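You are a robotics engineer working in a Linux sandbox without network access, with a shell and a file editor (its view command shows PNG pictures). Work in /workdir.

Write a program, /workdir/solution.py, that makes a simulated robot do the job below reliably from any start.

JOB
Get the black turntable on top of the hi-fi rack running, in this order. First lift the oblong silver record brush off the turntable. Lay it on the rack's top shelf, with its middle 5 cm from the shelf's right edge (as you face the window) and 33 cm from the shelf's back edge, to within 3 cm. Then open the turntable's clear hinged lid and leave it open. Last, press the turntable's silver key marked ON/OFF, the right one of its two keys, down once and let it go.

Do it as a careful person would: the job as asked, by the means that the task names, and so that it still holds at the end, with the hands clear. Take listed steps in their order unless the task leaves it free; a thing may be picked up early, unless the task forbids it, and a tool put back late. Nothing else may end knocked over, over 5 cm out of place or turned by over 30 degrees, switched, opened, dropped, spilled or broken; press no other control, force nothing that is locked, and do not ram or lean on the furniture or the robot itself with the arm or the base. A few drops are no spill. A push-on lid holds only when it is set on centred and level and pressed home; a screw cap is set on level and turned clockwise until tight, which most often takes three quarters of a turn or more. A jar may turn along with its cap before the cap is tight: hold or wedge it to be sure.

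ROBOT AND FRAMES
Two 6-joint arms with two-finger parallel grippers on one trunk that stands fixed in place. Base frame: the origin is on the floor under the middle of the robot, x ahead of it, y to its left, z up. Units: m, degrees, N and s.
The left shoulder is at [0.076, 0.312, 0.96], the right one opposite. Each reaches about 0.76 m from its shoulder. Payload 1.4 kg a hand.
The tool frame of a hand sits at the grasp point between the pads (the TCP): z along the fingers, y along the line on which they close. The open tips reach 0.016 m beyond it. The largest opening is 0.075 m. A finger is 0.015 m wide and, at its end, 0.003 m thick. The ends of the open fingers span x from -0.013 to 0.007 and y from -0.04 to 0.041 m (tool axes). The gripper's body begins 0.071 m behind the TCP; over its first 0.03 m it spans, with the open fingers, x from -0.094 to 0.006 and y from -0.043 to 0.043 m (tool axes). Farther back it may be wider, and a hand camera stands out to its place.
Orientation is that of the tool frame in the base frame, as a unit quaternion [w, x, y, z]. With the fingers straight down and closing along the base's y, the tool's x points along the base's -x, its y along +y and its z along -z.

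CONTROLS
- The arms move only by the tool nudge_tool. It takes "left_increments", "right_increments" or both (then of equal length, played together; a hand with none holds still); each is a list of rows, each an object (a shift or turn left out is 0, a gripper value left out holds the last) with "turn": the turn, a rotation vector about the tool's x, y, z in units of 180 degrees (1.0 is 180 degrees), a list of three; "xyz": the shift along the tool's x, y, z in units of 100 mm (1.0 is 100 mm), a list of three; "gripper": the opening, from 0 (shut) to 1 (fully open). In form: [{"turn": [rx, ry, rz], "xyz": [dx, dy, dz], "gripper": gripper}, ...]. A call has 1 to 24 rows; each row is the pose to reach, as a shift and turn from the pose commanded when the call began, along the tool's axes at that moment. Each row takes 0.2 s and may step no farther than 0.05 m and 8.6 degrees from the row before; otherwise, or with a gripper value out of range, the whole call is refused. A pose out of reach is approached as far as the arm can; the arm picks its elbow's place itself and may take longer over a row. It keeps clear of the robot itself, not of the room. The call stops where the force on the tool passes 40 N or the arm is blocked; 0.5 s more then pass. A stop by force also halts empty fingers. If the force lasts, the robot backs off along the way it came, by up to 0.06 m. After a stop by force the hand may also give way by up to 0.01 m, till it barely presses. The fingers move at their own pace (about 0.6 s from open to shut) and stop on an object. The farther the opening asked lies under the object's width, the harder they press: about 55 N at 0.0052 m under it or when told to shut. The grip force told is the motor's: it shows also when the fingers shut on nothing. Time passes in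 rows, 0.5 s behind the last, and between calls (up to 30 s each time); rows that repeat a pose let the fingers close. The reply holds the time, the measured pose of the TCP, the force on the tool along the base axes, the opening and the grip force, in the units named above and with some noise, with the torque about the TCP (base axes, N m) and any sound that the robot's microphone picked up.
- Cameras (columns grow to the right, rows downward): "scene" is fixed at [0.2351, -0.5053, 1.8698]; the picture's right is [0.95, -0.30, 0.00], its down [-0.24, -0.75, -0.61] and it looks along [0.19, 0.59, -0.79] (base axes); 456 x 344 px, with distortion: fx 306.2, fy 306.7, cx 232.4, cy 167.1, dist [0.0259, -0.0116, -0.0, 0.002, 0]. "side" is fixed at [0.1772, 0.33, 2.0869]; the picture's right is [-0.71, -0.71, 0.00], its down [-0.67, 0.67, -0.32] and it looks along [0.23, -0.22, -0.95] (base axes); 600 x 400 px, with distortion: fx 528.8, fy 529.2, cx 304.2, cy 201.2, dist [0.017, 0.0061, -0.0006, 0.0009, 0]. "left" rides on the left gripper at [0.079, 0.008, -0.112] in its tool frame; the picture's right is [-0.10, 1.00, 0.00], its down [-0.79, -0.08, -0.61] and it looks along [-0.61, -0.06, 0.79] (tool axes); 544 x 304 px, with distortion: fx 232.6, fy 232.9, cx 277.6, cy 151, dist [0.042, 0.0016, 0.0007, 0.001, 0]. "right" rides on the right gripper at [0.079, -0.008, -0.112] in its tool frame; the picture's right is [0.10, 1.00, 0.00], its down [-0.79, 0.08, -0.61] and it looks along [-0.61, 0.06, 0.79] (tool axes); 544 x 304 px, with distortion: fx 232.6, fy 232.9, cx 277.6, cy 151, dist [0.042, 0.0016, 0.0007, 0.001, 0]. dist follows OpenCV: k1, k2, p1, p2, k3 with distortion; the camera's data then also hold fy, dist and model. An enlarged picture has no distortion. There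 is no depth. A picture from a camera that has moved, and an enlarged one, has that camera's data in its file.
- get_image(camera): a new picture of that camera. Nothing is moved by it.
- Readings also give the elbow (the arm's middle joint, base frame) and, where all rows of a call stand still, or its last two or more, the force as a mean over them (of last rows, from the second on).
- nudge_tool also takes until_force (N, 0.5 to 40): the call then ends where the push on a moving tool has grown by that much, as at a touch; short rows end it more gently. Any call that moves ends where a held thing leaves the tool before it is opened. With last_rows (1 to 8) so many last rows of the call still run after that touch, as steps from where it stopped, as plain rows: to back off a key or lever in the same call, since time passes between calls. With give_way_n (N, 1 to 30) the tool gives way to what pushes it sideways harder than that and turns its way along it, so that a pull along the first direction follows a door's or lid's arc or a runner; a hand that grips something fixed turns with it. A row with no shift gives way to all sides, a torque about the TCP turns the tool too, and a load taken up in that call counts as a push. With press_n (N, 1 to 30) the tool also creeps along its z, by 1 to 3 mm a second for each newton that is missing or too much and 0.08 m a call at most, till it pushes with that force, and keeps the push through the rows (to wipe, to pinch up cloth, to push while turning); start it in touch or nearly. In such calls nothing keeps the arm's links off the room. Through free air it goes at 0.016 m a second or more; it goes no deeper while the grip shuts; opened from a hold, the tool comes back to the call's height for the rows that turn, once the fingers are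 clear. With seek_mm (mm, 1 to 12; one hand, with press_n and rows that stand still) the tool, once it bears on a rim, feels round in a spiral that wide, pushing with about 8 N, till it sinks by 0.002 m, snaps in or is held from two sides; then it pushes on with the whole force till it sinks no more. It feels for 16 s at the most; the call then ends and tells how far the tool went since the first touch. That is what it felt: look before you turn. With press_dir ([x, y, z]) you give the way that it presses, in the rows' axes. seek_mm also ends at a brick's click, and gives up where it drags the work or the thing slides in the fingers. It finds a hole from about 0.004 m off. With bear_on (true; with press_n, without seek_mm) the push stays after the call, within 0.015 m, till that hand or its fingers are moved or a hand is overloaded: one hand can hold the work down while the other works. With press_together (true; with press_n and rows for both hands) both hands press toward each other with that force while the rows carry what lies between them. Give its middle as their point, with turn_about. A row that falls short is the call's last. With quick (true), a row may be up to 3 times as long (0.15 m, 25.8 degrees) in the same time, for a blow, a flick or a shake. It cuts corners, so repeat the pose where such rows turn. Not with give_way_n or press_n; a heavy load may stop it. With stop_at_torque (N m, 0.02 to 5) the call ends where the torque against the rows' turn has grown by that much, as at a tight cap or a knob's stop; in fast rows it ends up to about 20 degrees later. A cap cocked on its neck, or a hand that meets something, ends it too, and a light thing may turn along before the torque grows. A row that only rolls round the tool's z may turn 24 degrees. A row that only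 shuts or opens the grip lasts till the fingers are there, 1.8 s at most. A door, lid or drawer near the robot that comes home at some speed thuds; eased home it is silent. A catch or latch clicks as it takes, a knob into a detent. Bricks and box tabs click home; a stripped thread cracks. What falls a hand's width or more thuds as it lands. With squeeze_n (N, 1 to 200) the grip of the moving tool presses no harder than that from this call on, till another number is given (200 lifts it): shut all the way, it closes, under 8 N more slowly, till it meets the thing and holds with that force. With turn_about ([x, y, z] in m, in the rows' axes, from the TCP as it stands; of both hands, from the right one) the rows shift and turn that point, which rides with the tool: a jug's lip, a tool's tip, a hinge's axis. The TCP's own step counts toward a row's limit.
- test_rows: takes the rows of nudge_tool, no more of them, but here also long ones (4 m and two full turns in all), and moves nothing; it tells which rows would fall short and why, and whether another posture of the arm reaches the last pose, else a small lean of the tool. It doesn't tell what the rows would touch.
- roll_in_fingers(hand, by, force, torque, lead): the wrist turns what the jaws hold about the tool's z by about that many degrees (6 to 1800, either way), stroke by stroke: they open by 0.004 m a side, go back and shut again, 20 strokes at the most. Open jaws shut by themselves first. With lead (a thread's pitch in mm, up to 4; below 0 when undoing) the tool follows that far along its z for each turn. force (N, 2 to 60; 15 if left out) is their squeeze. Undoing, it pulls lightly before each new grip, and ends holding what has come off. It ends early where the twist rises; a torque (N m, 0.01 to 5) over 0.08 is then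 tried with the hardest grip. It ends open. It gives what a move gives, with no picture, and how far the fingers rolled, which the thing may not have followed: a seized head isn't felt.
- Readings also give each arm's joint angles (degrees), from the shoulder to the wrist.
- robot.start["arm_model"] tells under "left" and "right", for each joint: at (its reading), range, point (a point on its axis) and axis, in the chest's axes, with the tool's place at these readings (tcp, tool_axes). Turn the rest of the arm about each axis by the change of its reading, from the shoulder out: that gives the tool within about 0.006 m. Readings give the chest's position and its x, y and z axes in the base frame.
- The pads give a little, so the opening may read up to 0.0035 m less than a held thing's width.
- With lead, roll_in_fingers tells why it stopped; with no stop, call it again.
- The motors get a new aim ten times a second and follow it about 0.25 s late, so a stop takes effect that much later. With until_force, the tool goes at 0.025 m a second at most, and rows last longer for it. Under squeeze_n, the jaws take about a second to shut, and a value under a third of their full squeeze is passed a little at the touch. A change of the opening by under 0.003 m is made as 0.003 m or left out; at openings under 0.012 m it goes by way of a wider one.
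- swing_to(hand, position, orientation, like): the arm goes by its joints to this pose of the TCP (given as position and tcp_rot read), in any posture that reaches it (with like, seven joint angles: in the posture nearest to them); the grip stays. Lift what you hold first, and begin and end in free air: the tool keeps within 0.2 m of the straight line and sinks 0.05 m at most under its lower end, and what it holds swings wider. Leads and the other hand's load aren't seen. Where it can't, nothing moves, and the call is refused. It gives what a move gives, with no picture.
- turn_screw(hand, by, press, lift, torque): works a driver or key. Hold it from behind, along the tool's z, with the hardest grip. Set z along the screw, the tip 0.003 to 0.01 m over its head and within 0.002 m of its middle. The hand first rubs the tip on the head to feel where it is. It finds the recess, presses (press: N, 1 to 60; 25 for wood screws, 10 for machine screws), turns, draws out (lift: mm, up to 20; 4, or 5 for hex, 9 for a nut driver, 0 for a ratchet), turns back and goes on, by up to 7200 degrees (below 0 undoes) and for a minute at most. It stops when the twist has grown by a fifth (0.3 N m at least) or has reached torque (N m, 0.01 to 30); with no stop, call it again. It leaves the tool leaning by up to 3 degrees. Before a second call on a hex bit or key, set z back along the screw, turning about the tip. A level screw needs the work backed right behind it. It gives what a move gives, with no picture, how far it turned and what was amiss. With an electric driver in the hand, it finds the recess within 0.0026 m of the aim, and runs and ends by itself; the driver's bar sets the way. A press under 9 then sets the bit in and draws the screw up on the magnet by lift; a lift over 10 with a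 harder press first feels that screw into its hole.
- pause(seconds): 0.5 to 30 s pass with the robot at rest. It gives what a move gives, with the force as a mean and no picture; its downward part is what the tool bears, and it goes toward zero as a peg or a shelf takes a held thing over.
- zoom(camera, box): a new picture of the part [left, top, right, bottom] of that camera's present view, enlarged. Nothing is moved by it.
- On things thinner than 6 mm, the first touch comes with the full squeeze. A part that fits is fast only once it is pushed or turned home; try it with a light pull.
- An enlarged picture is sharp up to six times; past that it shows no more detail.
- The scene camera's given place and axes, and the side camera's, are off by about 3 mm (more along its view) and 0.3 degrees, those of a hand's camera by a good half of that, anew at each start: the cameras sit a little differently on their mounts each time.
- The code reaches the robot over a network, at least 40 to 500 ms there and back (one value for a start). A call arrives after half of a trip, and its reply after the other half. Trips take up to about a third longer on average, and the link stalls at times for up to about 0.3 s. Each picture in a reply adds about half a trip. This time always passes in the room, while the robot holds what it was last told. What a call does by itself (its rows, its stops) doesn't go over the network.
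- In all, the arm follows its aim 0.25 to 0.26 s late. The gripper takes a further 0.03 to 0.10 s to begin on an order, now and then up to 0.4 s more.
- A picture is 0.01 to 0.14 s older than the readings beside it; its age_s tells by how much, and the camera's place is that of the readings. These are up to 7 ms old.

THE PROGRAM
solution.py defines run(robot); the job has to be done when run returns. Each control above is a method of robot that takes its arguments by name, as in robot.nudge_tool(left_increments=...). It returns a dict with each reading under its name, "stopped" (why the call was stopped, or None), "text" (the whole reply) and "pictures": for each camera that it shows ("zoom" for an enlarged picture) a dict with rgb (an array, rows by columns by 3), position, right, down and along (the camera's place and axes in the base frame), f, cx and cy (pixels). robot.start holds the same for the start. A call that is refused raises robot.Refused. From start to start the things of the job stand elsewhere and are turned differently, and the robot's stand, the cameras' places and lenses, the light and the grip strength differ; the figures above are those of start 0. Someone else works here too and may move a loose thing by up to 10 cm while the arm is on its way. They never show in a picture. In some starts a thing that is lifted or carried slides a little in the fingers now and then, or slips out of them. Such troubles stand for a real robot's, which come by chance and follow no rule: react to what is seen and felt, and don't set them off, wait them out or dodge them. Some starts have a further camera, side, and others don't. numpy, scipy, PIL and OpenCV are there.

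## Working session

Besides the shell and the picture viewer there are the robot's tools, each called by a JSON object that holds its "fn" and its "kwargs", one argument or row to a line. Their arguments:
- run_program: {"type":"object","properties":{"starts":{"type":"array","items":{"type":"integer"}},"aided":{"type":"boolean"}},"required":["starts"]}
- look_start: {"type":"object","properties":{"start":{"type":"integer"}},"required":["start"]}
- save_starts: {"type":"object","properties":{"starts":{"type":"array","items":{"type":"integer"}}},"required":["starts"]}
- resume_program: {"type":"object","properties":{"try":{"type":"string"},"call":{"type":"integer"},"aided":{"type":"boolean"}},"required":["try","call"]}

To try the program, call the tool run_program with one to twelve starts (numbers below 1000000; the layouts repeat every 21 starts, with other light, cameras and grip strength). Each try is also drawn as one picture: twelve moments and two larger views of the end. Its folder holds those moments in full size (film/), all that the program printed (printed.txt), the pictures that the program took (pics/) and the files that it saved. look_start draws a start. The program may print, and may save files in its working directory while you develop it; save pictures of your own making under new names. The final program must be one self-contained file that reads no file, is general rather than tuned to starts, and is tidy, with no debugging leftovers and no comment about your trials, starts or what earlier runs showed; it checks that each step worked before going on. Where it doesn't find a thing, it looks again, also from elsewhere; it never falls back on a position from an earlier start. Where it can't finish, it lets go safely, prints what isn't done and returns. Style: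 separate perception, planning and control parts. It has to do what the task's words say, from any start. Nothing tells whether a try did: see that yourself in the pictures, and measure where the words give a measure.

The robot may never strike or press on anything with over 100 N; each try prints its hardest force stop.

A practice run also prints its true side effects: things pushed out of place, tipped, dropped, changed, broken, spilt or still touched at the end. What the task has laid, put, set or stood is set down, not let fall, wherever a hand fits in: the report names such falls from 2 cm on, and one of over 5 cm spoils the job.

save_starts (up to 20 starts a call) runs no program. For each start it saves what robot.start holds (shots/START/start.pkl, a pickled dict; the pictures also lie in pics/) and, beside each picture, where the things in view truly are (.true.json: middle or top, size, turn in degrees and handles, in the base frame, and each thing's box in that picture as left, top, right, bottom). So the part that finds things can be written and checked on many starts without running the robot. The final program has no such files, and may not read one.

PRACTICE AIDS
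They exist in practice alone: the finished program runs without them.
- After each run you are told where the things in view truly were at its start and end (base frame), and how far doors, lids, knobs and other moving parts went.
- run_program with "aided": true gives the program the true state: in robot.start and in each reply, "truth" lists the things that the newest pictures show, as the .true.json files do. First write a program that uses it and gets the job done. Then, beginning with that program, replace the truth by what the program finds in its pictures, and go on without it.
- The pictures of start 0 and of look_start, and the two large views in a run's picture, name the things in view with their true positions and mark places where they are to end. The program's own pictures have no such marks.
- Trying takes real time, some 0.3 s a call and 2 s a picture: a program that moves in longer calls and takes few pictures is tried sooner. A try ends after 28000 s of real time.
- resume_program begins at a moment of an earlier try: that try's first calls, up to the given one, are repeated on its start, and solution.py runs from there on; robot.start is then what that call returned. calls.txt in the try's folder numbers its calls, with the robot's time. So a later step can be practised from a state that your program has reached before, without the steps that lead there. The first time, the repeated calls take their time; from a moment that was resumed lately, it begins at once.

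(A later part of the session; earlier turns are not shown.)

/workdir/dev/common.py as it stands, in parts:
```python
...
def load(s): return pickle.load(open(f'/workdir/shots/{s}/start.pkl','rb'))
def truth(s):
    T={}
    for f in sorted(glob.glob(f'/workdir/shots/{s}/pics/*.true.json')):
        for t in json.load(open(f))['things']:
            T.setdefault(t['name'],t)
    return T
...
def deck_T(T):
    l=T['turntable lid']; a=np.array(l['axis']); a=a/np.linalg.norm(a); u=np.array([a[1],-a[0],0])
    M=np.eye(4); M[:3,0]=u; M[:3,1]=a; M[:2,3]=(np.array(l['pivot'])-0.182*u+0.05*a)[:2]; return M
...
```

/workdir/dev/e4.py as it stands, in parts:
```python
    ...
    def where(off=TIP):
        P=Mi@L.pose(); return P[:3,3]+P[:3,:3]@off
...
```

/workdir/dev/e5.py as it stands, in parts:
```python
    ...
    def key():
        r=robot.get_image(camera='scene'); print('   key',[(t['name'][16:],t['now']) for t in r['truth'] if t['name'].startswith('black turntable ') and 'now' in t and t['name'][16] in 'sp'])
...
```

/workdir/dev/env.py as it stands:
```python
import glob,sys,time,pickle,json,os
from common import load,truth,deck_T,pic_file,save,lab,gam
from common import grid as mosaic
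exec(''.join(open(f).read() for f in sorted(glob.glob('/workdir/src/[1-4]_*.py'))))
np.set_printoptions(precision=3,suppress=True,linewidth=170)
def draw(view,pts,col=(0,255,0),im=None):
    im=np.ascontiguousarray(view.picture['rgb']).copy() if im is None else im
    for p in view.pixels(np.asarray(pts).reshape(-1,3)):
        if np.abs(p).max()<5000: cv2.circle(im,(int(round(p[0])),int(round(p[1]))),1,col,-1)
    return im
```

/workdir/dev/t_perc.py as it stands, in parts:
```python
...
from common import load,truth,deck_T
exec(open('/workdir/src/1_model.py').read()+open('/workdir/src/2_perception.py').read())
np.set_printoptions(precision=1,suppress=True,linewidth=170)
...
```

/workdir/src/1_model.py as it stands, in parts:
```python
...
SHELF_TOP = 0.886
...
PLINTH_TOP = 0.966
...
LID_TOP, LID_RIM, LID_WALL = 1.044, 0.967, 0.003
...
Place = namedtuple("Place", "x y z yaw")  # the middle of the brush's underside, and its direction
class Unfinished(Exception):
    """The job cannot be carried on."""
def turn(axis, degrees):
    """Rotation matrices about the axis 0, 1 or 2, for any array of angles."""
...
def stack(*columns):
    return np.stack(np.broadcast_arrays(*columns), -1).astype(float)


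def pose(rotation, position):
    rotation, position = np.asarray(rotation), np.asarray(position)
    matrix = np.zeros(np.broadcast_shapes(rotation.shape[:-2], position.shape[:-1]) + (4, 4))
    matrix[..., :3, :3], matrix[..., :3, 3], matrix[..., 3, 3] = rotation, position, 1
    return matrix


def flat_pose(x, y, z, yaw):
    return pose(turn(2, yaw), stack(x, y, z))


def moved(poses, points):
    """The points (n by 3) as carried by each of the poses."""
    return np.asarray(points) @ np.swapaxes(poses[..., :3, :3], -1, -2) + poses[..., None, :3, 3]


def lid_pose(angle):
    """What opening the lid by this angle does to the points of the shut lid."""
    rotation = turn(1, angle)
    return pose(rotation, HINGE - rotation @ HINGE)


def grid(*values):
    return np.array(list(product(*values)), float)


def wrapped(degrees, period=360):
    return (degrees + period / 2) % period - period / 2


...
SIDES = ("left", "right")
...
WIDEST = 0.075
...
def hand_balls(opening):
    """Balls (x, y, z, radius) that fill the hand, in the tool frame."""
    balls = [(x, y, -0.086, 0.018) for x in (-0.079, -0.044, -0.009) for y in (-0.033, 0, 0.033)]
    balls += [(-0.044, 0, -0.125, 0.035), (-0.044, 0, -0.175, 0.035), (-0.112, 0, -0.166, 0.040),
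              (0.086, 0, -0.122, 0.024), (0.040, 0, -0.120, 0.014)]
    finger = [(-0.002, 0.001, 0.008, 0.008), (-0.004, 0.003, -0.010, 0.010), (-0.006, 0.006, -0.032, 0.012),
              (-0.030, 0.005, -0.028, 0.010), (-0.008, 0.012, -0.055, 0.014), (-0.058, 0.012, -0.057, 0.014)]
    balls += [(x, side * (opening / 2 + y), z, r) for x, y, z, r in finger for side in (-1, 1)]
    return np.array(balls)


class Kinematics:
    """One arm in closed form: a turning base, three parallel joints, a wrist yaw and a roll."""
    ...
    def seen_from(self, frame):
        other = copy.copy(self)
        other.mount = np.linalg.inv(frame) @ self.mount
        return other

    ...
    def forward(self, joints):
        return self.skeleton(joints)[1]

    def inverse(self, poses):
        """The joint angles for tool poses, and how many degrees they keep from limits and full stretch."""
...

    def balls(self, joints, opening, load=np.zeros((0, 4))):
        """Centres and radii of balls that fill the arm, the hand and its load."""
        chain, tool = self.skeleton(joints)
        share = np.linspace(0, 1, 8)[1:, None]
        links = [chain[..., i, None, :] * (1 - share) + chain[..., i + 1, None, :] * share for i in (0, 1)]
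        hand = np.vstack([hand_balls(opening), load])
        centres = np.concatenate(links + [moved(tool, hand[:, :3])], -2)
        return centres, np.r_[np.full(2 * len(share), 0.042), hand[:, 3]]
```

```bash
cd /workdir/src; cat > 3_planning.py <<'EOF'
# --------------------------------------------------------------------------------------------------
# Planning (in the deck frame; a route is a list of joint angles)
# --------------------------------------------------------------------------------------------------

GRIP_HEIGHT = 0.024  # of the TCP over the brush's underside
HOVER = 0.04
RELEASE_OPENING = 0.05
RUB_HEIGHT = 1.0  # where the fingertips bear on the shut lid's front
RUB_ANGLE = 20.0

Transfer = namedtuple("Transfer", "side pitch along take put")
Stroke = namedtuple("Stroke", "side tool_point lid_point yaw pitch first last")


def box(xs, ys, zs, frame=np.eye(4)):
    low, high = np.array([xs, ys, zs]).T
    return np.linalg.inv(frame @ pose(np.eye(3), (low + high) / 2)), (high - low) / 2


def furniture():
    """Boxes round the rack, what stands on it (but for the lid) and the room left to the loudspeakers."""
    return [box(SHELF_X, SHELF_Y, (0, SHELF_TOP)),
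            box(PLINTH_X, PLINTH_Y, (SHELF_TOP, PLINTH_TOP)),
            box((-RECORD_RADIUS, RECORD_RADIUS), (-0.13, RECORD_RADIUS), (PLINTH_TOP, RECORD_TOP)),
            box((-0.14, 0.18), (-0.24, -0.18), (PLINTH_TOP, 1.035)),
            box((-0.20, -0.15), (0.11, SHELF_Y[1]), (SHELF_TOP, 1.006)),
            box((-0.30, 0.30), (-1.20, -0.70), (0, 1.0)),
            box((-0.30, 0.30), (0.55, 1.20), (0, 1.6))]


def lid_boxes(angle):
    """The lid's top, front and sides."""
    frame, height = lid_pose(angle), (LID_RIM, LID_TOP)
    return [box(LID_X, LID_Y, (LID_TOP - LID_WALL, LID_TOP), frame),
            box((LID_X[0], LID_X[0] + LID_WALL), LID_Y, height, frame),
            box(LID_X, (LID_Y[0], LID_Y[0] + LID_WALL), height, frame),
            box(LID_X, (LID_Y[1] - LID_WALL, LID_Y[1]), height, frame)]


def solid_lid(angle):
    return box(LID_X, LID_Y, (LID_RIM, LID_TOP), lid_pose(angle))


def brush_box(place):
    half = np.array([-0.5, 0.5])
    return box(half * BRUSH_LENGTH, half * BRUSH_WIDTH, (0, BRUSH_HEIGHT), flat_pose(*place))


def clearance(kinematics, joints, opening, boxes):
    """The least gap between the arm and the boxes; the fingers' ends may come closer than the rest."""
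    centres, radii = kinematics.balls(joints, opening)
    tcp = kinematics.forward(joints)[..., None, :3, 3]
    radii = radii - 0.015 * (np.linalg.norm(centres - tcp, axis=-1) < 0.06)
    gaps = []
    for into_box, half in boxes:
        beyond = np.abs(centres @ into_box[:3, :3].T + into_box[:3, 3]) - half
        gaps.append((np.linalg.norm(np.maximum(beyond, 0), axis=-1) + np.minimum(beyond.max(-1), 0) - radii).min(-1))
    return np.min(gaps, 0)


def hand_pose(place, yaw, pitch, tool_point=np.zeros(3)):
    """The tool pose that has a point of the tool at a place. Pitch 0 is fingers down, 90 fingers ahead."""
    rotation = turn(2, yaw) @ turn(1, 180 - np.asarray(pitch))
    return pose(rotation, place - rotation @ tool_point)


def reach(kinematics, place, yaw, pitch, most_extra=21):
    """Joints and margin for the TCP at a place, with the fingers raised as little as the wrist needs."""
    extra = np.arange(0, most_extra + 1, 3)
    yaw, pitch = np.asarray(yaw)[..., None], np.asarray(pitch)[..., None]
    joints, margin = kinematics.inverse(hand_pose(np.asarray(place)[..., None, :], yaw, pitch + extra))
    pick = (np.minimum(margin, 5) - 0.1 * extra).argmax(-1)[..., None]
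    return np.take_along_axis(joints, pick[..., None], -2)[..., 0, :], np.take_along_axis(margin, pick, -1)[..., 0]


def comfort(margin, gap):
    """1 for a pose with room to spare, 0 for one that is barely possible."""
    return np.minimum(np.minimum(margin / 5, gap / 0.025), 1)


def plan_route(kinematics, start, goal, opening, boxes):
    """A way through free air, if need be by way of places above and behind its two ends."""
    def detours(joints):
        tool = kinematics.forward(joints)
        ahead = np.cross(tool[:3, 1], [0, 0, 1])
        yaw, pitch = np.degrees([np.arctan2(ahead[1], ahead[0]), np.arccos(-tool[2, 2])])
        back, up = grid((0, 0.05, 0.10, 0.16), (0, 0.05, 0.12, 0.20)).T
        places = tool[:3, 3] - back[:, None] * ahead + up[:, None] * [0, 0, 1]
        options, margin = reach(kinematics, places, yaw, pitch, 60)
        return np.vstack([joints, options[1:][margin[1:] > 2]])

    def judge(first, second):
        way = first[..., None, :] + np.linspace(0, 1, 16)[:, None] * (second - first)[..., None, :]
        gaps = clearance(kinematics, way, opening, boxes)
        length = np.abs(second - first).max(-1)
        return length * (1 + 30 * (np.maximum(1 - gaps / 0.05, 0) ** 2).mean(-1)), gaps.min(-1)

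    leave, arrive = detours(start), detours(goal)
    (cost_a, gap_a), (cost_b, gap_b), (cost_c, gap_c) = (
        judge(start + 0 * leave, leave), judge(leave[:, None] + 0 * arrive, arrive), judge(arrive, goal))
    gap = np.minimum(np.minimum(gap_a[:, None], gap_b), gap_c)
    least = min(0.012, gap_a[0] - 0.003, gap_c[0] - 0.003)
    cost = np.where(gap >= least, cost_a[:, None] + cost_b + cost_c, np.inf)
    if not np.isfinite(cost.min()):
        raise Unfinished("there is no free way for the arm")
    i, j = np.unravel_index(cost.argmin(), cost.shape)
    return [leave[i], arrive[j], goal]


def plan_rest(kinematics, eyes, boxes, rank=0):
    """A folded posture, turned outward so as to keep clear of the work and of the cameras' sight of it."""
    options = grid(np.arange(0, -91, -15), [-20], [110], [60], [90], [0])
    centres, radii = kinematics.balls(options, WIDEST)
    work = grid((LID_X[0], 0), (SHELF_Y[0], -0.2, 0, LID_Y[1]), [LID_TOP])
    hidden = 0
    for eye in eyes:
        rays = (work - eye) / np.linalg.norm(work - eye, axis=1, keepdims=True)
        miss = np.linalg.norm(np.cross((centres - eye)[:, :, None], rays), axis=-1) - radii[:, None]
        hidden = hidden + (miss.min(1) < 0.02).sum(-1)
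    room = np.minimum(clearance(kinematics, options, WIDEST, boxes + [box(SHELF_X, SHELF_Y, (0, 2))]), 0.12)
    order = np.argsort(0.01 * hidden - room + 0.0002 * np.abs(options[:, 0]))
    return options[order[rank]]


def grip_point(place, along):
    """The TCP for holding a brush at a place, that far from its middle toward the wrist."""
    x, y, z, yaw = place
    return stack(x - along * np.cos(np.radians(yaw)), y - along * np.sin(np.radians(yaw)), z + GRIP_HEIGHT)


def rate_places(kinematics, places, grips, opening, carry_height, boxes):
    """How well the hand can hold the brush at each place with each grip (pitch, along), and rise from there."""
    place, (pitch, along) = Place(*np.array(places).T[:, :, None]), grips.T
    point = grip_point(place, along)
    joints, margin = kinematics.inverse(hand_pose(point, place.yaw, pitch))
    rating = comfort(margin, clearance(kinematics, joints, opening, boxes))
    for share in (0.25, 0.5, 1) if carry_height - np.min(place.z) > 2 * HOVER else (1,):
        higher = point + stack(0, 0, share * (carry_height - place.z))
        joints, margin = reach(kinematics, higher, place.yaw, pitch)
        rating = np.minimum(rating, comfort(margin + 2, clearance(kinematics, joints, opening, boxes)))
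    return rating


def carry_height(first, second):
    """The height of the brush's underside on its way between two places."""
    beside_turntable = all(place.z < PLINTH_TOP and place.y < PLINTH_Y[0] for place in (first, second))
    return (SHELF_TOP if beside_turntable else LID_TOP) + HOVER


def plan_transfer(arms, brush, goal):
    """The best way to take the brush to the goal, or to a place on the lid from which it can get there."""
    boxes = furniture() + [solid_lid(0)]
    grips = grid(np.arange(15, 66, 4), (0.010, 0.020, 0.032))
    effort = 0.004 * np.abs(grips[:, 0] - 35) + 5 * grips[:, 1]
    takes = [brush._replace(yaw=brush.yaw + flip + skew) for flip in (0, 180) for skew in (0, -8, 8, -16, 16)]
    skewed = 0.03 * np.abs(wrapped(np.array(takes)[:, 3:] - brush.yaw, 180))
    goals = [goal._replace(yaw=yaw) for yaw in range(0, 26, 5)]
    halts = [Place(x, y, LID_TOP, yaw) for x, y, yaw in grid((-0.13, -0.09), (-0.22, -0.16, -0.10), range(-15, 46, 15))]
    height = carry_height(brush, goal)
    take = {side: rate_places(arm, takes, grips, WIDEST, height, boxes) - skewed - effort for side, arm in arms.items()}
    end = {side: rate_places(arm, goals, grips, RELEASE_OPENING, height, boxes) - effort
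           - 0.005 * np.abs(np.array(goals)[:, 3:] - 10) for side, arm in arms.items()}

    def best(puts, ratings):
        side = max(arms, key=lambda s: np.minimum(take[s].max(0), ratings[s].max(0)).max())
        both = np.minimum(take[side].max(0), ratings[side].max(0))
        g = (both + 0.05 * (take[side].max(0) + ratings[side].max(0))).argmax()
        return both[g], Transfer(side, *grips[g], takes[take[side][:, g].argmax()], puts[ratings[side][:, g].argmax()])

    rating, transfer = best(goals, end)
    if rating < 0.35 and brush.z > PLINTH_TOP:
        halt = {side: rate_places(arm, halts, grips, WIDEST, height, boxes) - effort for side, arm in arms.items()}
        onward = np.max([np.minimum(halt[side], end[side].max(0)).max(1) for side in arms], 0)
        relay_rating, relay = best(halts, {side: halt[side] * 0.5 + 0.5 * np.minimum(halt[side], onward[:, None])
                                           - 9 * (onward[:, None] < 0.4) for side in arms})
        if relay_rating > rating + 0.15:
            rating, transfer = relay_rating, relay
    return rating, transfer


def carry_route(kinematics, transfer):
    """From the grip up, across and down to just over the new place."""
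    take, put = transfer.take, transfer.put
    put = put._replace(yaw=take.yaw + wrapped(put.yaw - take.yaw))
    height = carry_height(take, put)
    corners = np.array([take._replace(z=take.z + HOVER), take._replace(z=height), put._replace(z=height),
                        put._replace(z=put.z + HOVER)])
    places = [corners[:1]]
    for first, second in zip(corners, corners[1:]):
        count = int(np.ceil(max(np.linalg.norm((second - first)[:3]) / 0.03, abs(second[3] - first[3]) / 10)))
        places.append(np.linspace(first, second, count + 1)[1:])
    places = Place(*np.vstack(places).T)
    joints, margin = reach(kinematics, grip_point(places, transfer.along), places.yaw, transfer.pitch, 30)
    if margin.min() < 0.5:
        raise Unfinished("the arm cannot carry the brush that way")
    return list(joints)


def stroke_joints(kinematics, stroke, angles, outward=0.0):
    """Joints and margins that keep the tool's point on the lid's point at these angles of the lid."""
    places = moved(lid_pose(angles), [stroke.lid_point - [outward, 0, 0]])[..., 0, :]
    return kinematics.inverse(hand_pose(places, stroke.yaw, stroke.pitch, stroke.tool_point))


def stroke_angle(kinematics, stroke, joints):
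    """The lid's angle if the tool's point is on the lid's point, and how far the two lie apart radially."""
    now = moved(kinematics.forward(joints), [stroke.tool_point])[0] - HINGE
    shut = stroke.lid_point - HINGE
    angle = np.degrees(np.arctan2(now[2], -now[0]) - np.arctan2(shut[2], -shut[0]))
    return angle, np.hypot(now[0], now[2]) - np.hypot(shut[0], shut[2])


def plan_rub(arms):
    """Level fingertips bear on the shut lid's front and take it up by friction."""
    options = [Stroke(side, FINGERTIP, np.array([LID_X[0], y, RUB_HEIGHT]), 0, 90, 0, RUB_ANGLE)
               for side in arms for y in np.arange(-0.20, 0.13, 0.02)]

    def rate(stroke):
        joints, margin = stroke_joints(arms[stroke.side], stroke, np.linspace(0, stroke.last + 4, 7), [[[0.03]]][0][0][0])
        gap = clearance(arms[stroke.side], joints, 0, furniture())
        return comfort(margin, gap).min() - 0.005 * np.abs(joints[:, 4] - 90).max() - abs(stroke.lid_point[1] - np.mean(LID_Y))

    return max(options, key=rate)


def plan_lift(arms, angle):
    """From a gap on: the fingers' backs raise the lid's rim, later their tips push its top from inside."""
    hooks = [(FINGER_BACK, np.array([LID_X[0], y, LID_RIM]), 90, 62) for y in np.arange(-0.13, 0.06, 0.03)]
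    pushes = [(FINGERTIP, np.array([HINGE[0] - far, y, LID_TOP - LID_WALL]), pitch, LID_STOP - 1)
              for far in (0.18, 0.21, 0.24) for y in (-0.14, -0.08, -0.02, 0.04) for pitch in (90, 100)]
    best_rating, best = -np.inf, None
    for side, yaw, (tool_point, lid_point, pitch, end) in product(arms, (-15, 0, 15, 30), hooks + pushes * (angle > 50)):
        if end < angle + 3:
            continue
        stroke = Stroke(side, tool_point, lid_point, yaw, pitch, angle, end)
        angles = np.r_[angle - 5, np.arange(angle, end, 2), end]
        joints, margin = stroke_joints(arms[side], stroke, angles)
        gap = clearance(arms[side], joints, 0, furniture())
        for i in range(0, len(angles), 3):
            walls = lid_boxes(max(angles[i], angle))[1 if tool_point is FINGERTIP else 2:]
            gap[i] = min(gap[i], clearance(arms[side], joints[i], 0, walls))
        rating = np.minimum.accumulate(comfort(margin, gap))
        last = angles[rating > 0.3].max(initial=-np.inf)
        if last > angle + 3:
            rating = last + 6 * rating[angles <= last].min() - 0.15 * abs(yaw) - 15 * abs(lid_point[1] - np.mean(LID_Y))
            if rating > best_rating:
                best_rating, best = rating, stroke._replace(last=last)
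    return best


def plan_press(arms, boxes):
    """The arm, yaw and pitch with which the shut fingers come down on the ON/OFF key."""
    yaw, pitch = grid(range(-40, 71, 10), range(20, 56, 5)).T
    places = START_KEY + stack(0, 0, [[0.0], [0.06]])
    best = {}
    for side, arm in arms.items():
        joints, margin = arm.inverse(hand_pose(places, yaw, pitch, FINGERTIP))
        rating = comfort(margin - [[10], [0]], clearance(arm, joints, 0, boxes) + [[0.01], [0]]).min(0)
        rating = rating - 0.01 * pitch - 0.003 * np.abs(yaw)
        best[side] = rating.max(), yaw[rating.argmax()], pitch[rating.argmax()]
    side = max(best, key=best.get)
    return (side,) + best[side][1:]


EOF
sed -i 's/, \[\[\[0.03\]\]\]\[0\]\[0\]\[0\])/, 0.025)/' 3_planning.py
cd ../dev; cat > t_plan.py <<'EOF'
from env import *
def arms_of(s):
    S=load(s); M=deck_T(truth(s)); return {k:Kinematics(S,k).seen_from(M) for k in SIDES},S,M
if __name__=='__main__':
  goal=Place(-0.116,-0.35,SHELF_TOP,0)
  for s in (0,2,8):
    A,S,M=arms_of(s); print('== start',s)
    for k in SIDES:
        q=np.array(S[k+'_joint angles'])[JOINTS]; T=M@A[k].forward(q); print(k,T[:3,3]-S[k+'_position'],A[k].inverse(A[k].forward(q))[0]-q)
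        eyes=[moved(np.linalg.inv(M),[S['pictures'][c]['position']])[0] for c in('scene','side')]
        t=time.time(); r=plan_rest(A[k],eyes,furniture()+[solid_lid(0)]); route=plan_route(A[k],q,r,0.075,furniture()+[solid_lid(0)]); print(' rest',r,A[k].forward(np.array(route))[:,:3,3].round(2).tolist(),round(time.time()-t,2))
    t=time.time(); print(plan_rub(A),time.time()-t); a=18
    while True:
        t=time.time(); st=plan_lift(A,a); print(st,round(time.time()-t,2))
        if st is None: break
        a=st.last-1
    print(plan_press(A,furniture()+lid_boxes(72)))
    for x in (0.08,0.02,-0.04,-0.1,-0.16):
        row=''
        for y in (0.07,0,-0.07,-0.14,-0.21,-0.27):
            t=time.time(); r,T=plan_transfer(A,Place(x,y,LID_TOP,0),goal)
            row+=' | %5.2f %s p%2d a%2d s%3d>%s%2d'%(r,T.side[0],T.pitch,T.along*1000,T.take.yaw,'G' if T.put.z<0.9 else 'R',T.put.yaw)
        print('%5.2f'%x,row,round(time.time()-t,1))
    print('shelf',plan_transfer(A,Place(-0.09,-0.34,SHELF_TOP,10),goal))
EOF
python t_plan.py 2>&1 | sed 's/np.float64//g'
```

```text
== start 0
left [0. 0. 0.] [-0.  0.  0. -0.  0. -0.]
 rest [-90. -20. 110.  60.  90.   0.] [[-0.35, 0.16, 1.04], [-0.53, 0.25, 1.04], [-0.53, 0.25, 1.04]] 0.07
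right [ 0.  0. -0.] [-0. -0.  0. -0.  0. -0.]
 rest [-75. -20. 110.  60.  90.   0.] [[-0.19, -0.6, 1.08], [-0.46, -0.85, 1.04], [-0.46, -0.85, 1.04]] 0.2
Stroke(side='left', tool_point=array([0.007, 0.   , 0.016]), lid_point=array([-0.205, -0.1  ,  1.   ]), yaw=0, pitch=90, first=0, last=20.0) 0.04180192947387695
Traceback (most recent call last):
  File "/workdir/dev/t_plan.py", line 14, in <module>
    t=time.time(); st=plan_lift(A,a); print(st,round(time.time()-t,2))
                      ~~~~~~~~~^^^^^
  File "<string>", line 711, in plan_lift
OverflowError: cannot convert float infinity to integer
```

```bash
cd /workdir/src; python - <<'EOF'
s=open('3_planning.py').read()
s=s.replace("angles = np.r_[angle - 5, np.arange(angle, end, 2), end]","angles = np.r_[angle - 5.0, np.arange(angle, end, 2), end]")
s=s.replace('''            walls = lid_boxes(max(angles[i], angle))[1 if tool_point is FINGERTIP else 2:]
''','''            top, front, *sides = lid_boxes(max(angles[i], angle))
            walls = sides + [front if tool_point is FINGERTIP else top]
''')
s=s.replace("[box(SHELF_X, SHELF_Y, (0, 2))]), 0.12)","[box(SHELF_X, SHELF_Y, (0, 2))]), 0.08)")
s=s.replace("0.01 * hidden - room + 0.0002 *","0.02 * hidden - room + 0.0004 *")
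open('3_planning.py','w').write(s)
EOF
cd ../dev; python t_plan.py 2>&1 | sed 's/np.float64//g; s/tool_point=array//; s/lid_point=array//'
```

```text
== start 0
left [0. 0. 0.] [-0.  0.  0. -0.  0. -0.]
 rest [-75. -20. 110.  60.  90.   0.] [[-0.35, 0.16, 1.04], [-0.46, 0.24, 1.04], [-0.46, 0.24, 1.04]] 0.07
right [ 0.  0. -0.] [-0. -0.  0. -0.  0. -0.]
 rest [  0. -20. 110.  60.  90.   0.] [[-0.24, -0.6, 1.08], [-0.27, -0.6, 1.04], [-0.27, -0.6, 1.04]] 0.2
Stroke(side='left', ([0.007, 0.   , 0.016]), ([-0.205, -0.1  ,  1.   ]), yaw=0, pitch=90, first=0, last=20.0) 0.05002260208129883
Stroke(side='left', ([-0.042,  0.   , -0.019]), ([-0.205, -0.04 ,  0.967]), yaw=0, pitch=90, first=18, last=(62.0)) 0.4
Traceback (most recent call last):
  File "/workdir/dev/t_plan.py", line 14, in <module>
    t=time.time(); st=plan_lift(A,a); print(st,round(time.time()-t,2))
                      ~~~~~~~~~^^^^^
  File "<string>", line 700, in plan_lift
TypeError: can't multiply sequence by non-int of type 'numpy.bool'
```

```bash
cd /workdir/src; sed -i 's/hooks + pushes \* (angle > 50))/hooks + pushes if angle > 50 else hooks)/' 3_planning.py
cd ../dev; python t_plan.py 2>&1 | sed 's/np.float64//g; s/tool_point=array//; s/lid_point=array//'
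```

```text
== start 0
left [0. 0. 0.] [-0.  0.  0. -0.  0. -0.]
 rest [-75. -20. 110.  60.  90.   0.] [[-0.35, 0.16, 1.04], [-0.46, 0.24, 1.04], [-0.46, 0.24, 1.04]] 0.05
right [ 0.  0. -0.] [-0. -0.  0. -0.  0. -0.]
 rest [  0. -20. 110.  60.  90.   0.] [[-0.24, -0.6, 1.08], [-0.27, -0.6, 1.04], [-0.27, -0.6, 1.04]] 0.15
Stroke(side='left', ([0.007, 0.   , 0.016]), ([-0.205, -0.1  ,  1.   ]), yaw=0, pitch=90, first=0, last=20.0) 0.032997846603393555
Stroke(side='left', ([-0.042,  0.   , -0.019]), ([-0.205, -0.04 ,  0.967]), yaw=0, pitch=90, first=18, last=(62.0)) 0.27
Stroke(side='left', ([0.007, 0.   , 0.016]), ([ 0.002, -0.08 ,  1.041]), yaw=0, pitch=100, first=(61.0), last=(74.0)) 0.4
None 0.0
('left', (0.0), (25.0))
 0.08  |  0.23 l p51 a20 s  0>G20 |  0.59 l p47 a32 s  0>G10 |  0.23 l p51 a20 s  0>G20 |  0.17 l p51 a32 s  0>G10 | -0.36 l p55 a32 s  0>G20 | -0.93 l p59 a32 s -8>G20 0.3
 0.02  |  0.69 l p47 a10 s  0>G15 |  0.69 l p47 a10 s  0>G15 |  0.69 l p47 a10 s  0>G15 |  0.69 l p47 a10 s  0>G15 |  0.60 l p47 a32 s  0>G10 | -0.01 l p51 a20 s -8>G20 0.3
-0.04  |  0.69 l p47 a10 s  0>G15 |  0.69 l p47 a10 s  0>G15 |  0.69 l p47 a10 s  0>G15 |  0.69 l p47 a10 s  0>G15 |  0.69 l p47 a10 s  0>G15 |  0.69 l p47 a10 s  0>G15 0.1
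-0.10  |  0.69 l p47 a10 s  0>G15 |  0.69 l p47 a10 s  0>G15 |  0.69 l p47 a10 s  0>G15 |  0.69 l p47 a10 s  0>G15 |  0.69 l p47 a10 s  0>G15 |  0.81 r p47 a10 s  0>G25 0.1
-0.16  |  0.69 l p47 a10 s  0>G15 |  0.69 l p47 a10 s  0>G15 |  0.69 l p47 a10 s  0>G15 |  0.69 l p47 a10 s  0>G15 |  0.69 l p47 a10 s  0>G15 |  0.81 r p47 a10 s  0>G25 0.1
shelf ((-0.06578256004421337), Transfer(side='right', pitch=(51.0), along=(0.032), take=Place(x=-0.09, y=-0.34, z=0.886, yaw=26), put=Place(x=-0.116, y=-0.35, z=0.886, yaw=25)))
== start 2
left [-0. -0. -0.] [ 0. -0.  0.  0.  0.  0.]
 rest [-60. -20. 110.  60.  90.   0.] [[-0.4, 0.21, 1.03], [-0.45, 0.27, 1.04], [-0.45, 0.27, 1.04]] 0.07
right [ 0.  0. -0.] [-0. -0.  0. -0.  0. -0.]
 rest [  0. -20. 110.  60.  90.   0.] [[-0.25, -0.55, 0.88], [-0.32, -0.55, 1.04], [-0.32, -0.55, 1.04]] 0.2
Stroke(side='left', ([0.007, 0.   , 0.016]), ([-0.205,  0.04 ,  1.   ]), yaw=0, pitch=90, first=0, last=20.0) 0.044678449630737305
Stroke(side='left', ([-0.042,  0.   , -0.019]), ([-0.205, -0.04 ,  0.967]), yaw=0, pitch=90, first=18, last=(62.0)) 0.37
Stroke(side='left', ([0.007, 0.   , 0.016]), ([ 0.002, -0.02 ,  1.041]), yaw=0, pitch=100, first=(61.0), last=(65.0)) 0.61
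None 0.59
('left', (-10.0), (30.0))
 0.08  | -0.63 l p59 a20 s  0>G10 | -0.63 l p59 a20 s  0>G10 | -0.69 l p59 a32 s  0>G10 | -1.15 l p63 a32 s  0>G20 | -3.36 l p63 a32 s-16>G20 | -5.39 r p63 a32 s 16>G25 0.4
 0.02  |  0.60 l p47 a32 s  0>R15 |  0.60 l p47 a32 s  0>R15 |  0.21 l p51 a20 s  0>G 5 | -0.07 l p51 a32 s -8>G 5 | -0.69 l p59 a32 s  0>G10 | -0.13 r p59 a32 s 16>G25 0.4
-0.04  |  0.82 l p43 a10 s  0>R 0 |  0.82 l p43 a10 s  0>R 0 |  0.82 l p43 a10 s  0>R 0 |  0.76 l p43 a32 s  0>R 0 |  0.44 l p47 a32 s -8>R15 |  0.31 r p51 a20 s 16>G25 0.4
-0.10  |  0.86 l p47 a10 s  0>R15 |  0.86 l p47 a10 s  0>R15 |  0.86 l p47 a10 s  0>R15 |  0.86 l p47 a10 s  0>R15 |  0.57 r p51 a20 s  8>G25 |  0.81 r p47 a10 s  0>G25 0.2
-0.16  |  0.86 l p47 a10 s  0>R15 |  0.86 l p47 a10 s  0>R15 |  0.86 l p47 a10 s  0>R15 |  0.37 r p55 a32 s  8>G25 |  0.78 r p47 a20 s  0>G25 |  0.81 r p47 a10 s  0>G25 0.2
shelf ((-0.0657825600442156), Transfer(side='right', pitch=(51.0), along=(0.032), take=Place(x=-0.09, y=-0.34, z=0.886, yaw=26), put=Place(x=-0.116, y=-0.35, z=0.886, yaw=25)))
== start 8
left [ 0.    -0.001  0.   ] [-0. -0.  0.  0.  0. -0.]
 rest [  0. -20. 110.  60.  90.   0.] [[-0.52, 0.09, 0.88], [-0.58, 0.03, 1.04], [-0.58, 0.03, 1.04]] 0.18
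right [ 0. -0.  0.] [ 0.  0.  0. -0.  0.  0.]
 rest [-45. -20. 110.  60.  90.   0.] [[-0.12, -0.46, 0.88], [-0.08, -0.57, 1.04], [-0.08, -0.57, 1.04]] 0.19
Stroke(side='left', ([0.007, 0.   , 0.016]), ([-0.205, -0.06 ,  1.   ]), yaw=0, pitch=90, first=0, last=20.0) 0.04585695266723633
Stroke(side='right', ([-0.042,  0.   , -0.019]), ([-0.205, -0.13 ,  0.967]), yaw=15, pitch=90, first=18, last=(62.0)) 0.37
Stroke(side='right', ([0.007, 0.   , 0.016]), ([-0.028, -0.14 ,  1.041]), yaw=0, pitch=100, first=(61.0), last=(74.0)) 0.62
None 0.0
('right', (20.0), (25.0))
 0.08  | -24.63 r p63 a32 s 16>G25 | -12.89 r p63 a32 s 16>G25 | -1.70 r p63 a32 s 16>G25 | -0.34 r p51 a32 s 16>G25 |  0.56 r p43 a32 s  8>G15 |  0.79 r p43 a20 s  0>G25 0.2
 0.02  | -21.34 l p63 a32 s 16>G25 | -9.43 r p63 a32 s 16>G25 | -1.17 r p59 a32 s 16>G25 |  0.12 r p47 a32 s 16>G25 |  0.79 r p43 a20 s  0>G25 |  0.79 r p43 a20 s  0>G25 0.2
-0.04  | -10.96 l p63 a32 s 16>G25 | -7.28 r p63 a32 s 16>G25 | -0.87 r p55 a32 s 16>G25 |  0.44 r p47 a32 s  8>G25 |  0.79 r p43 a20 s  0>G25 |  0.79 r p43 a20 s  0>G25 0.2
-0.10  | -0.92 l p63 a32 s 16>G25 |  0.73 l p63 a32 s  0>R 0 |  0.82 l p63 a10 s  0>R 0 |  0.66 r p47 a10 s  8>G25 |  0.81 r p47 a10 s  0>G25 |  0.81 r p47 a10 s  0>G25 0.2
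-0.16  |  0.82 l p63 a10 s  0>R 0 |  0.83 l p59 a10 s  0>R 0 |  0.83 l p59 a10 s  0>R 0 |  0.57 r p51 a20 s  8>G25 |  0.81 r p47 a10 s  0>G25 |  0.81 r p47 a10 s  0>G25 0.1
shelf ((-0.06578256004421337), Transfer(side='right', pitch=(51.0), along=(0.032), take=Place(x=-0.09, y=-0.34, z=0.886, yaw=26), put=Place(x=-0.116, y=-0.35, z=0.886, yaw=25)))
```

```bash
cd /workdir/dev; python - <<'EOF'
from env import *
for s in range(21):
    T=truth(s); M=deck_T(T); print(s,M[:2,3],moved(np.linalg.inv(M),[T['carbon record brush']['centre']])[0][:2],end=' ;'+'\n'*(s%3==2))
for f in sorted(glob.glob('/workdir/runs/00[3-6]*/log.pkl')):
    L=pickle.load(open(f,'rb')); seen=[]
    for e in L:
        for t in e[3].get('truth',[]):
            if t['name'].startswith('carbon') and (not seen or np.abs(np.array(t['centre'])-seen[-1]).max()>0.02): seen.append(np.array(t['centre'])); print(f[14:24],e[0],t['centre'],t['yaw'],e[3].get('left_position'))
EOF
grep -h "brush-tcp" ../runs/00[56]*/printed.txt | head -20
```

```text
0 [0.59  0.304] [-0.105 -0.196] ;1 [0.59  0.304] [-0.043 -0.213] ;2 [0.64  0.254] [-0.012 -0.123] ;
3 [0.64  0.254] [-0.131 -0.264] ;4 [0.59  0.304] [-0.109 -0.214] ;5 [0.59  0.304] [-0.082 -0.169] ;
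6 [0.64  0.254] [-0.077 -0.143] ;7 [0.64  0.254] [-0.064 -0.196] ;8 [ 0.703 -0.132] [-0.114 -0.096] ;
9 [0.64  0.254] [-0.034 -0.11 ] ;10 [0.64  0.254] [-0.082 -0.18 ] ;11 [0.59  0.304] [-0.029 -0.256] ;
12 [0.59  0.304] [-0.057 -0.128] ;13 [0.59  0.304] [-0.108 -0.033] ;14 [0.64  0.254] [-0.125 -0.256] ;
15 [0.59  0.304] [-0.131 -0.211] ;16 [ 0.703 -0.132] [-0.126 -0.102] ;17 [0.59  0.304] [-0.077 -0.251] ;
18 [0.59  0.304] [-0.086 -0.219] ;19 [0.64  0.254] [-0.065 -0.204] ;20 [0.64  0.254] [-0.029 -0.177] ;
004_start0 up [0.485, 0.108, 1.062] 0.0 [0.2365, 0.4628, 1.035]
005_start0 up [0.485, 0.108, 1.062] 0.0 [0.2994, 0.4024, 1.1291]
005_start0 look [0.543, 0.102, 1.062] 0.0 [0.4043, 0.1076, 1.1241]
005_start0 look+ [0.571, 0.099, 1.062] 0.0 [0.4047, 0.1073, 1.1184]
006_start0 up [0.485, 0.108, 1.062] 0.0 [0.2991, 0.4023, 1.1293]
006_start0 look [0.474, 0.162, 1.062] 5.0 [0.4041, 0.1067, 1.1213]
006_start0 over [0.449, -0.046, 1.066] -5.0 [0.4193, -0.0505, 1.1008]
006_start0 low [0.468, -0.047, 0.906] -4.0 [0.4418, -0.0513, 0.9422]
    look brush-tcp [166.  -8. -56.] 0.0 0
    hover brush-tcp [106.  -9. -57.] 0.0 0
    down brush-tcp [105.  -8.  -7.] 0.0 0
    grip brush-tcp [106.  -8.  -5.] 0.0 0
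    lift brush-tcp [107.  -9. -38.] 0.0 0
    over brush-tcp [143. 149. -34.] 0.0 0
    low brush-tcp [122. 149. 131.] 0.0 0
    touch brush-tcp [120. 151. 131.] 0.0 0
    open brush-tcp [120. 150. 129.] 0.0 0
    away brush-tcp [ 230. -156.  -37.] 0.0 0
    look brush-tcp [ 70.  55. -59.] 5.0 0
    down brush-tcp [25.  2. -8.] 5.0 0
    grip brush-tcp [27. -0. -6.] -5.0 5
    lift brush-tcp [ 25.   3. -34.] -4.0 3
    over brush-tcp [ 30.   5. -35.] -4.0 5
    low brush-tcp [ 26.   4. -36.] -4.0 4
    touch brush-tcp [ 29.   4. -32.] -3.0 0
    open brush-tcp [36. -1. -4.] -3.0 0
    away brush-tcp [ 157. -275. -197.] -9.0 0
```

```bash
cd /workdir/src; python - <<'EOF'
s=open('1_model.py').read()
s=s.replace("(0.086, 0, -0.122, 0.024)","(0.086, 0, -0.122, 0.019)")
s=s.replace('''    def balls(self, joints, opening, load=np.zeros((0, 4))):
        """Centres and radii of balls that fill the arm, the hand and its load."""''','''    def balls(self, joints, opening):
        """Centres and radii of balls that fill the arm and the hand."""''')
s=s.replace("hand = np.vstack([hand_balls(opening), load])","hand = hand_balls(opening)")
open('1_model.py','w').write(s)
s=open('3_planning.py').read()
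s=s.replace('''GRIP_HEIGHT = 0.024  # of the TCP over the brush's underside
HOVER = 0.04
RELEASE_OPENING = 0.05
''','''HOVER = 0.04
''')
s=s.replace('''Transfer = namedtuple("Transfer", "side pitch along take put")''','''Grip = namedtuple("Grip", "pitch along height")  # the TCP from the brush's middle toward the wrist, and up
Transfer = namedtuple("Transfer", "side grip take put")''')
a=s.index("def grip_point"); b=s.index("def carry_height")
s=s[:a]+'''def grip_point(place, grip):
    """The TCP for holding a brush at a place."""
    x, y, z, yaw = place
    return stack(x - grip.along * np.cos(np.radians(yaw)), y - grip.along * np.sin(np.radians(yaw)), z + grip.height)


def opening_at(place):
    """How far the fingers open round the brush: less in the narrow room beside the turntable."""
    return WIDEST if place.z > PLINTH_TOP else 0.052


def rate_places(kinematics, places, grip, height, boxes):
    """How well the hand can hold the brush at each place with each grip, and raise it to a height."""
    opening, place = opening_at(places[0]), Place(*np.array(places).T[:, :, None])
    point = grip_point(place, grip)
    joints, margin = kinematics.inverse(hand_pose(point, place.yaw, grip.pitch))
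    rating = comfort(margin, clearance(kinematics, joints, opening, boxes))
    for share in (0.25, 0.5, 1) if height - places[0].z > 2 * HOVER else (1,):
        joints, margin = reach(kinematics, point + stack(0, 0, share * (height - place.z)), place.yaw, grip.pitch)
        rating = np.minimum(rating, comfort(margin + 2, clearance(kinematics, joints, opening, boxes)))
    return rating


'''+s[b:]
a=s.index("def plan_transfer"); b=s.index("def carry_route")
s=s[:a]+'''def plan_transfer(arms, brush, goal):
    """The best way to take the brush to the goal, or to a halt on the lid from which it can get there."""
    boxes, height = furniture() + [solid_lid(0)], carry_height(brush, goal)
    firm = grid(range(15, 68, 4), (0.010, 0.020, 0.032), [0.024])
    shallow = grid(range(50, 71, 2), (0.032, 0.044), (0.026, 0.032, 0.038))
    grips = np.vstack([firm, shallow])
    grip = Grip(*grips.T)
    effort = 0.004 * np.abs(grip.pitch - 35) + 5 * grip.along + 12 * (grip.height - 0.024)
    is_firm = np.arange(len(grips)) < len(firm)

    takes = [brush._replace(yaw=brush.yaw + flip + skew) for flip in (0, 180) for skew in range(-32, 33, 8)]
    goals = [goal._replace(yaw=yaw) for yaw in range(0, 26, 5)]
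    halts = [Place(x, y, LID_TOP, yaw) for x, y, yaw in grid((-0.13, -0.08), (-0.21, -0.15, -0.09), range(-15, 46, 15))]
    skew = np.abs(wrapped(np.array(takes)[:, 3:] - brush.yaw, 180))
    take = {side: rate_places(arm, takes, grip, height, boxes) - 0.012 * skew for side, arm in arms.items()}
    end = {side: np.where(is_firm, rate_places(arm, goals, grip, height, boxes), -np.inf)
           - 0.004 * np.abs(np.array(goals)[:, 3:] - 10) for side, arm in arms.items()}

    def best(puts, put):
        options = []
        for side in arms:
            first, second = take[side].max(0), put[side].max(0)
            least = np.minimum(first, second)
            for g in np.flatnonzero(least > 0.05):
                transfer = Transfer(side, Grip(*grips[g]), takes[take[side][:, g].argmax()], puts[put[side][:, g].argmax()])
                options.append((0.9 * least[g] + 0.05 * (first[g] + second[g]) - effort[g], transfer))
        return max(options, default=(-np.inf, None))

    rating, transfer = best(goals, end)
    if rating < 0.4 and brush.z > PLINTH_TOP:
        halt = {side: rate_places(arm, halts, grip, height, boxes) for side, arm in arms.items()}
        onward = np.max([np.minimum(halt[side], end[side].max(0)).max(1) for side in arms], 0)[:, None]
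        effortless = 0.002 * np.abs(wrapped(np.array(halts)[:, 3:] - brush.yaw, 180))
        relay_rating, relay = best(halts, {side: np.minimum(halt[side], onward) - effortless for side in arms})
        if relay_rating > rating + 0.2:
            transfer = relay
    if transfer is None:
        raise Unfinished("the brush lies out of reach")
    return transfer


'''+s[b:]
s=s.replace("reach(kinematics, grip_point(places, transfer.along), places.yaw, transfer.pitch, 30)","reach(kinematics, grip_point(places, transfer.grip), places.yaw, transfer.grip.pitch, 30)")
s=s.replace("for pitch in (90, 100)]","for pitch in (95, 115)]")
open('3_planning.py','w').write(s)
EOF
cd ../dev; cat > t_plan.py <<'EOF'
from env import *
def arms_of(s):
    S=load(s); M=deck_T(truth(s)); return {k:Kinematics(S,k).seen_from(M) for k in SIDES},S,M
def fmt(A,B,goal):
    try:
        T=plan_transfer(A,B,goal); r=carry_route(A[T.side],T)
        return ' | %s p%2d a%2d h%2d s%3d>%s%3d'%(T.side[0],T.grip.pitch,T.grip.along*1000,T.grip.height*1000,T.take.yaw-B.yaw,'G' if T.put.z<0.9 else 'R',T.put.yaw)
    except Unfinished as e: return ' | %-23s'%str(e)[-20:]
if __name__=='__main__':
  goal=Place(-0.116,-0.35,SHELF_TOP,0)
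  for s in (0,2,8):
    A,S,M=arms_of(s); print('== start',s); a=18
    while True:
        st=plan_lift(A,a)
        if st is None: break
        print(st); a=st.last-1
    for x in (0.09,0.05,0.01,-0.04,-0.1,-0.16):
        t=time.time(); print('%5.2f'%x,''.join(fmt(A,Place(x,y,LID_TOP,0),goal) for y in (0.02,-0.05,-0.12,-0.19,-0.26)),round(time.time()-t,1))
    print('shelf',''.join(fmt(A,Place(x,y,SHELF_TOP,a),goal) for x,y,a in[(-0.09,-0.34,10),(-0.14,-0.37,-10),(-0.12,-0.32,0),(-0.05,-0.36,30),(-0.2,-0.35,60)]))
EOF
python t_plan.py 2>&1 | sed 's/np.float64//g; s/tool_point=array//; s/lid_point=array//'
```

```text
== start 0
Stroke(side='left', ([-0.042,  0.   , -0.019]), ([-0.205, -0.04 ,  0.967]), yaw=0, pitch=90, first=18, last=(62.0))
Stroke(side='left', ([0.007, 0.   , 0.016]), ([-0.028, -0.08 ,  1.041]), yaw=0, pitch=115, first=(61.0), last=(74.0))
 0.09  | l p50 a44 h32 s  0>R  0 | l p50 a44 h32 s  0>R  0 | l p52 a44 h38 s  0>R  0 | l p54 a44 h38 s-16>R  0 | r p70 a32 h26 s 24>R  0 5.5
 0.05  | l p47 a32 h24 s  0>G 15 | l p47 a32 h24 s  0>G 15 | l p47 a32 h24 s  0>G 15 | l p47 a32 h24 s-16>G 15 | r p63 a20 h24 s 24>R  0 3.0
 0.01  | l p47 a32 h24 s  0>G 15 | l p47 a32 h24 s  0>G 15 | l p47 a32 h24 s  0>G 15 | l p47 a32 h24 s  0>G 15 | l p47 a32 h24 s -8>G 15 2.5
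-0.04  | l p47 a32 h24 s  0>G 15 | l p47 a32 h24 s  0>G 15 | l p47 a32 h24 s  0>G 15 | l p47 a32 h24 s  0>G 15 | l p47 a32 h24 s  0>G 15 2.7
-0.10  | l p47 a32 h24 s  0>G 15 | l p47 a32 h24 s  0>G 15 | l p47 a32 h24 s  0>G 15 | l p47 a32 h24 s  0>G 15 | r p47 a10 h24 s  8>G 25 2.9
-0.16  | l p47 a32 h24 s  0>G 15 | l p47 a32 h24 s  0>G 15 | l p47 a32 h24 s  0>G 15 | l p47 a32 h24 s  0>G 15 | r p43 a20 h24 s  0>G 25 2.8
shelf  | r p47 a32 h24 s 16>G 15 | r p47 a10 h24 s  8>G 25 | r p55 a32 h24 s 32>G 25 | r p43 a20 h24 s  0>G 25 | r p43 a20 h24 s  0>G 25
== start 2
Stroke(side='left', ([-0.042,  0.   , -0.019]), ([-0.205, -0.04 ,  0.967]), yaw=0, pitch=90, first=18, last=(62.0))
Stroke(side='left', ([0.007, 0.   , 0.016]), ([-0.028, -0.02 ,  1.041]), yaw=0, pitch=115, first=(61.0), last=(71.0))
 0.09  | l p58 a44 h38 s  0>R 15 | l p60 a44 h38 s  0>R 15 | sh lies out of reach    | sh lies out of reach    | r p70 a44 h26 s 24>R 15 7.0
 0.05  | l p50 a44 h32 s  0>R 15 | l p52 a44 h32 s  0>R 15 | l p54 a44 h32 s -8>R 15 | l p60 a44 h38 s -8>R 15 | r p67 a32 h24 s 24>R 15 6.3
 0.01  | l p47 a20 h24 s  0>R 15 | l p47 a32 h24 s  0>R 15 | l p50 a32 h32 s -8>R 15 | l p52 a44 h38 s-16>R 15 | r p59 a32 h24 s 24>G 25 6.4
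-0.04  | l p39 a10 h24 s  0>R  0 | l p43 a10 h24 s  0>R  0 | l p47 a10 h24 s  0>R 15 | l p47 a32 h24 s  0>R 15 | r p51 a32 h24 s 16>G 25 6.8
-0.10  | l p39 a10 h24 s  0>R  0 | l p39 a10 h24 s  0>R  0 | l p39 a10 h24 s  0>R  0 | r p51 a20 h24 s 16>G 25 | r p47 a20 h24 s  0>G 20 6.2
-0.16  | l p39 a10 h24 s  0>R  0 | l p39 a10 h24 s  0>R  0 | r p55 a32 h24 s 16>G 25 | r p51 a20 h24 s  0>G 25 | r p43 a20 h24 s  0>G 25 5.0
shelf  | r p47 a32 h24 s 16>G 15 | r p47 a10 h24 s  8>G 25 | r p55 a32 h24 s 32>G 25 | r p43 a20 h24 s  0>G 25 | r p43 a20 h24 s  0>G 25
== start 8
Stroke(side='right', ([-0.042,  0.   , -0.019]), ([-0.205, -0.13 ,  0.967]), yaw=15, pitch=90, first=18, last=(62.0))
Stroke(side='right', ([0.007, 0.   , 0.016]), ([-0.028, -0.14 ,  1.041]), yaw=0, pitch=115, first=(61.0), last=(74.0))
 0.09  | sh lies out of reach    | sh lies out of reach    | r p50 a44 h32 s 32>R  0 | r p47 a20 h24 s 16>G 20 | r p43 a20 h24 s  0>G 25 5.5
 0.05  | sh lies out of reach    | sh lies out of reach    | r p47 a32 h24 s 32>G 15 | r p47 a10 h24 s  8>G 25 | r p43 a20 h24 s  0>G 25 5.0
 0.01  | sh lies out of reach    | r p54 a44 h32 s 32>R  0 | r p47 a20 h24 s 24>G 20 | r p47 a20 h24 s  0>G 20 | r p43 a20 h24 s  0>G 25 4.8
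-0.04  | sh lies out of reach    | r p51 a32 h24 s 32>G 25 | r p47 a20 h24 s 16>G 20 | r p43 a20 h24 s  0>G 25 | r p43 a20 h24 s  0>G 25 4.9
-0.10  | l p67 a20 h24 s  0>R  0 | r p55 a20 h24 s 24>G 25 | r p51 a20 h24 s  8>G 25 | r p43 a20 h24 s  0>G 25 | r p43 a20 h24 s  0>G 25 4.2
-0.16  | l p59 a10 h24 s  0>R  0 | r p51 a10 h24 s 32>G 25 | r p47 a10 h24 s 16>G 25 | r p47 a10 h24 s  8>G 25 | r p43 a20 h24 s  0>G 25 4.1
shelf  | r p47 a32 h24 s 16>G 15 | r p47 a10 h24 s  8>G 25 | r p55 a32 h24 s 32>G 25 | r p43 a20 h24 s  0>G 25 | r p43 a20 h24 s  0>G 25
```

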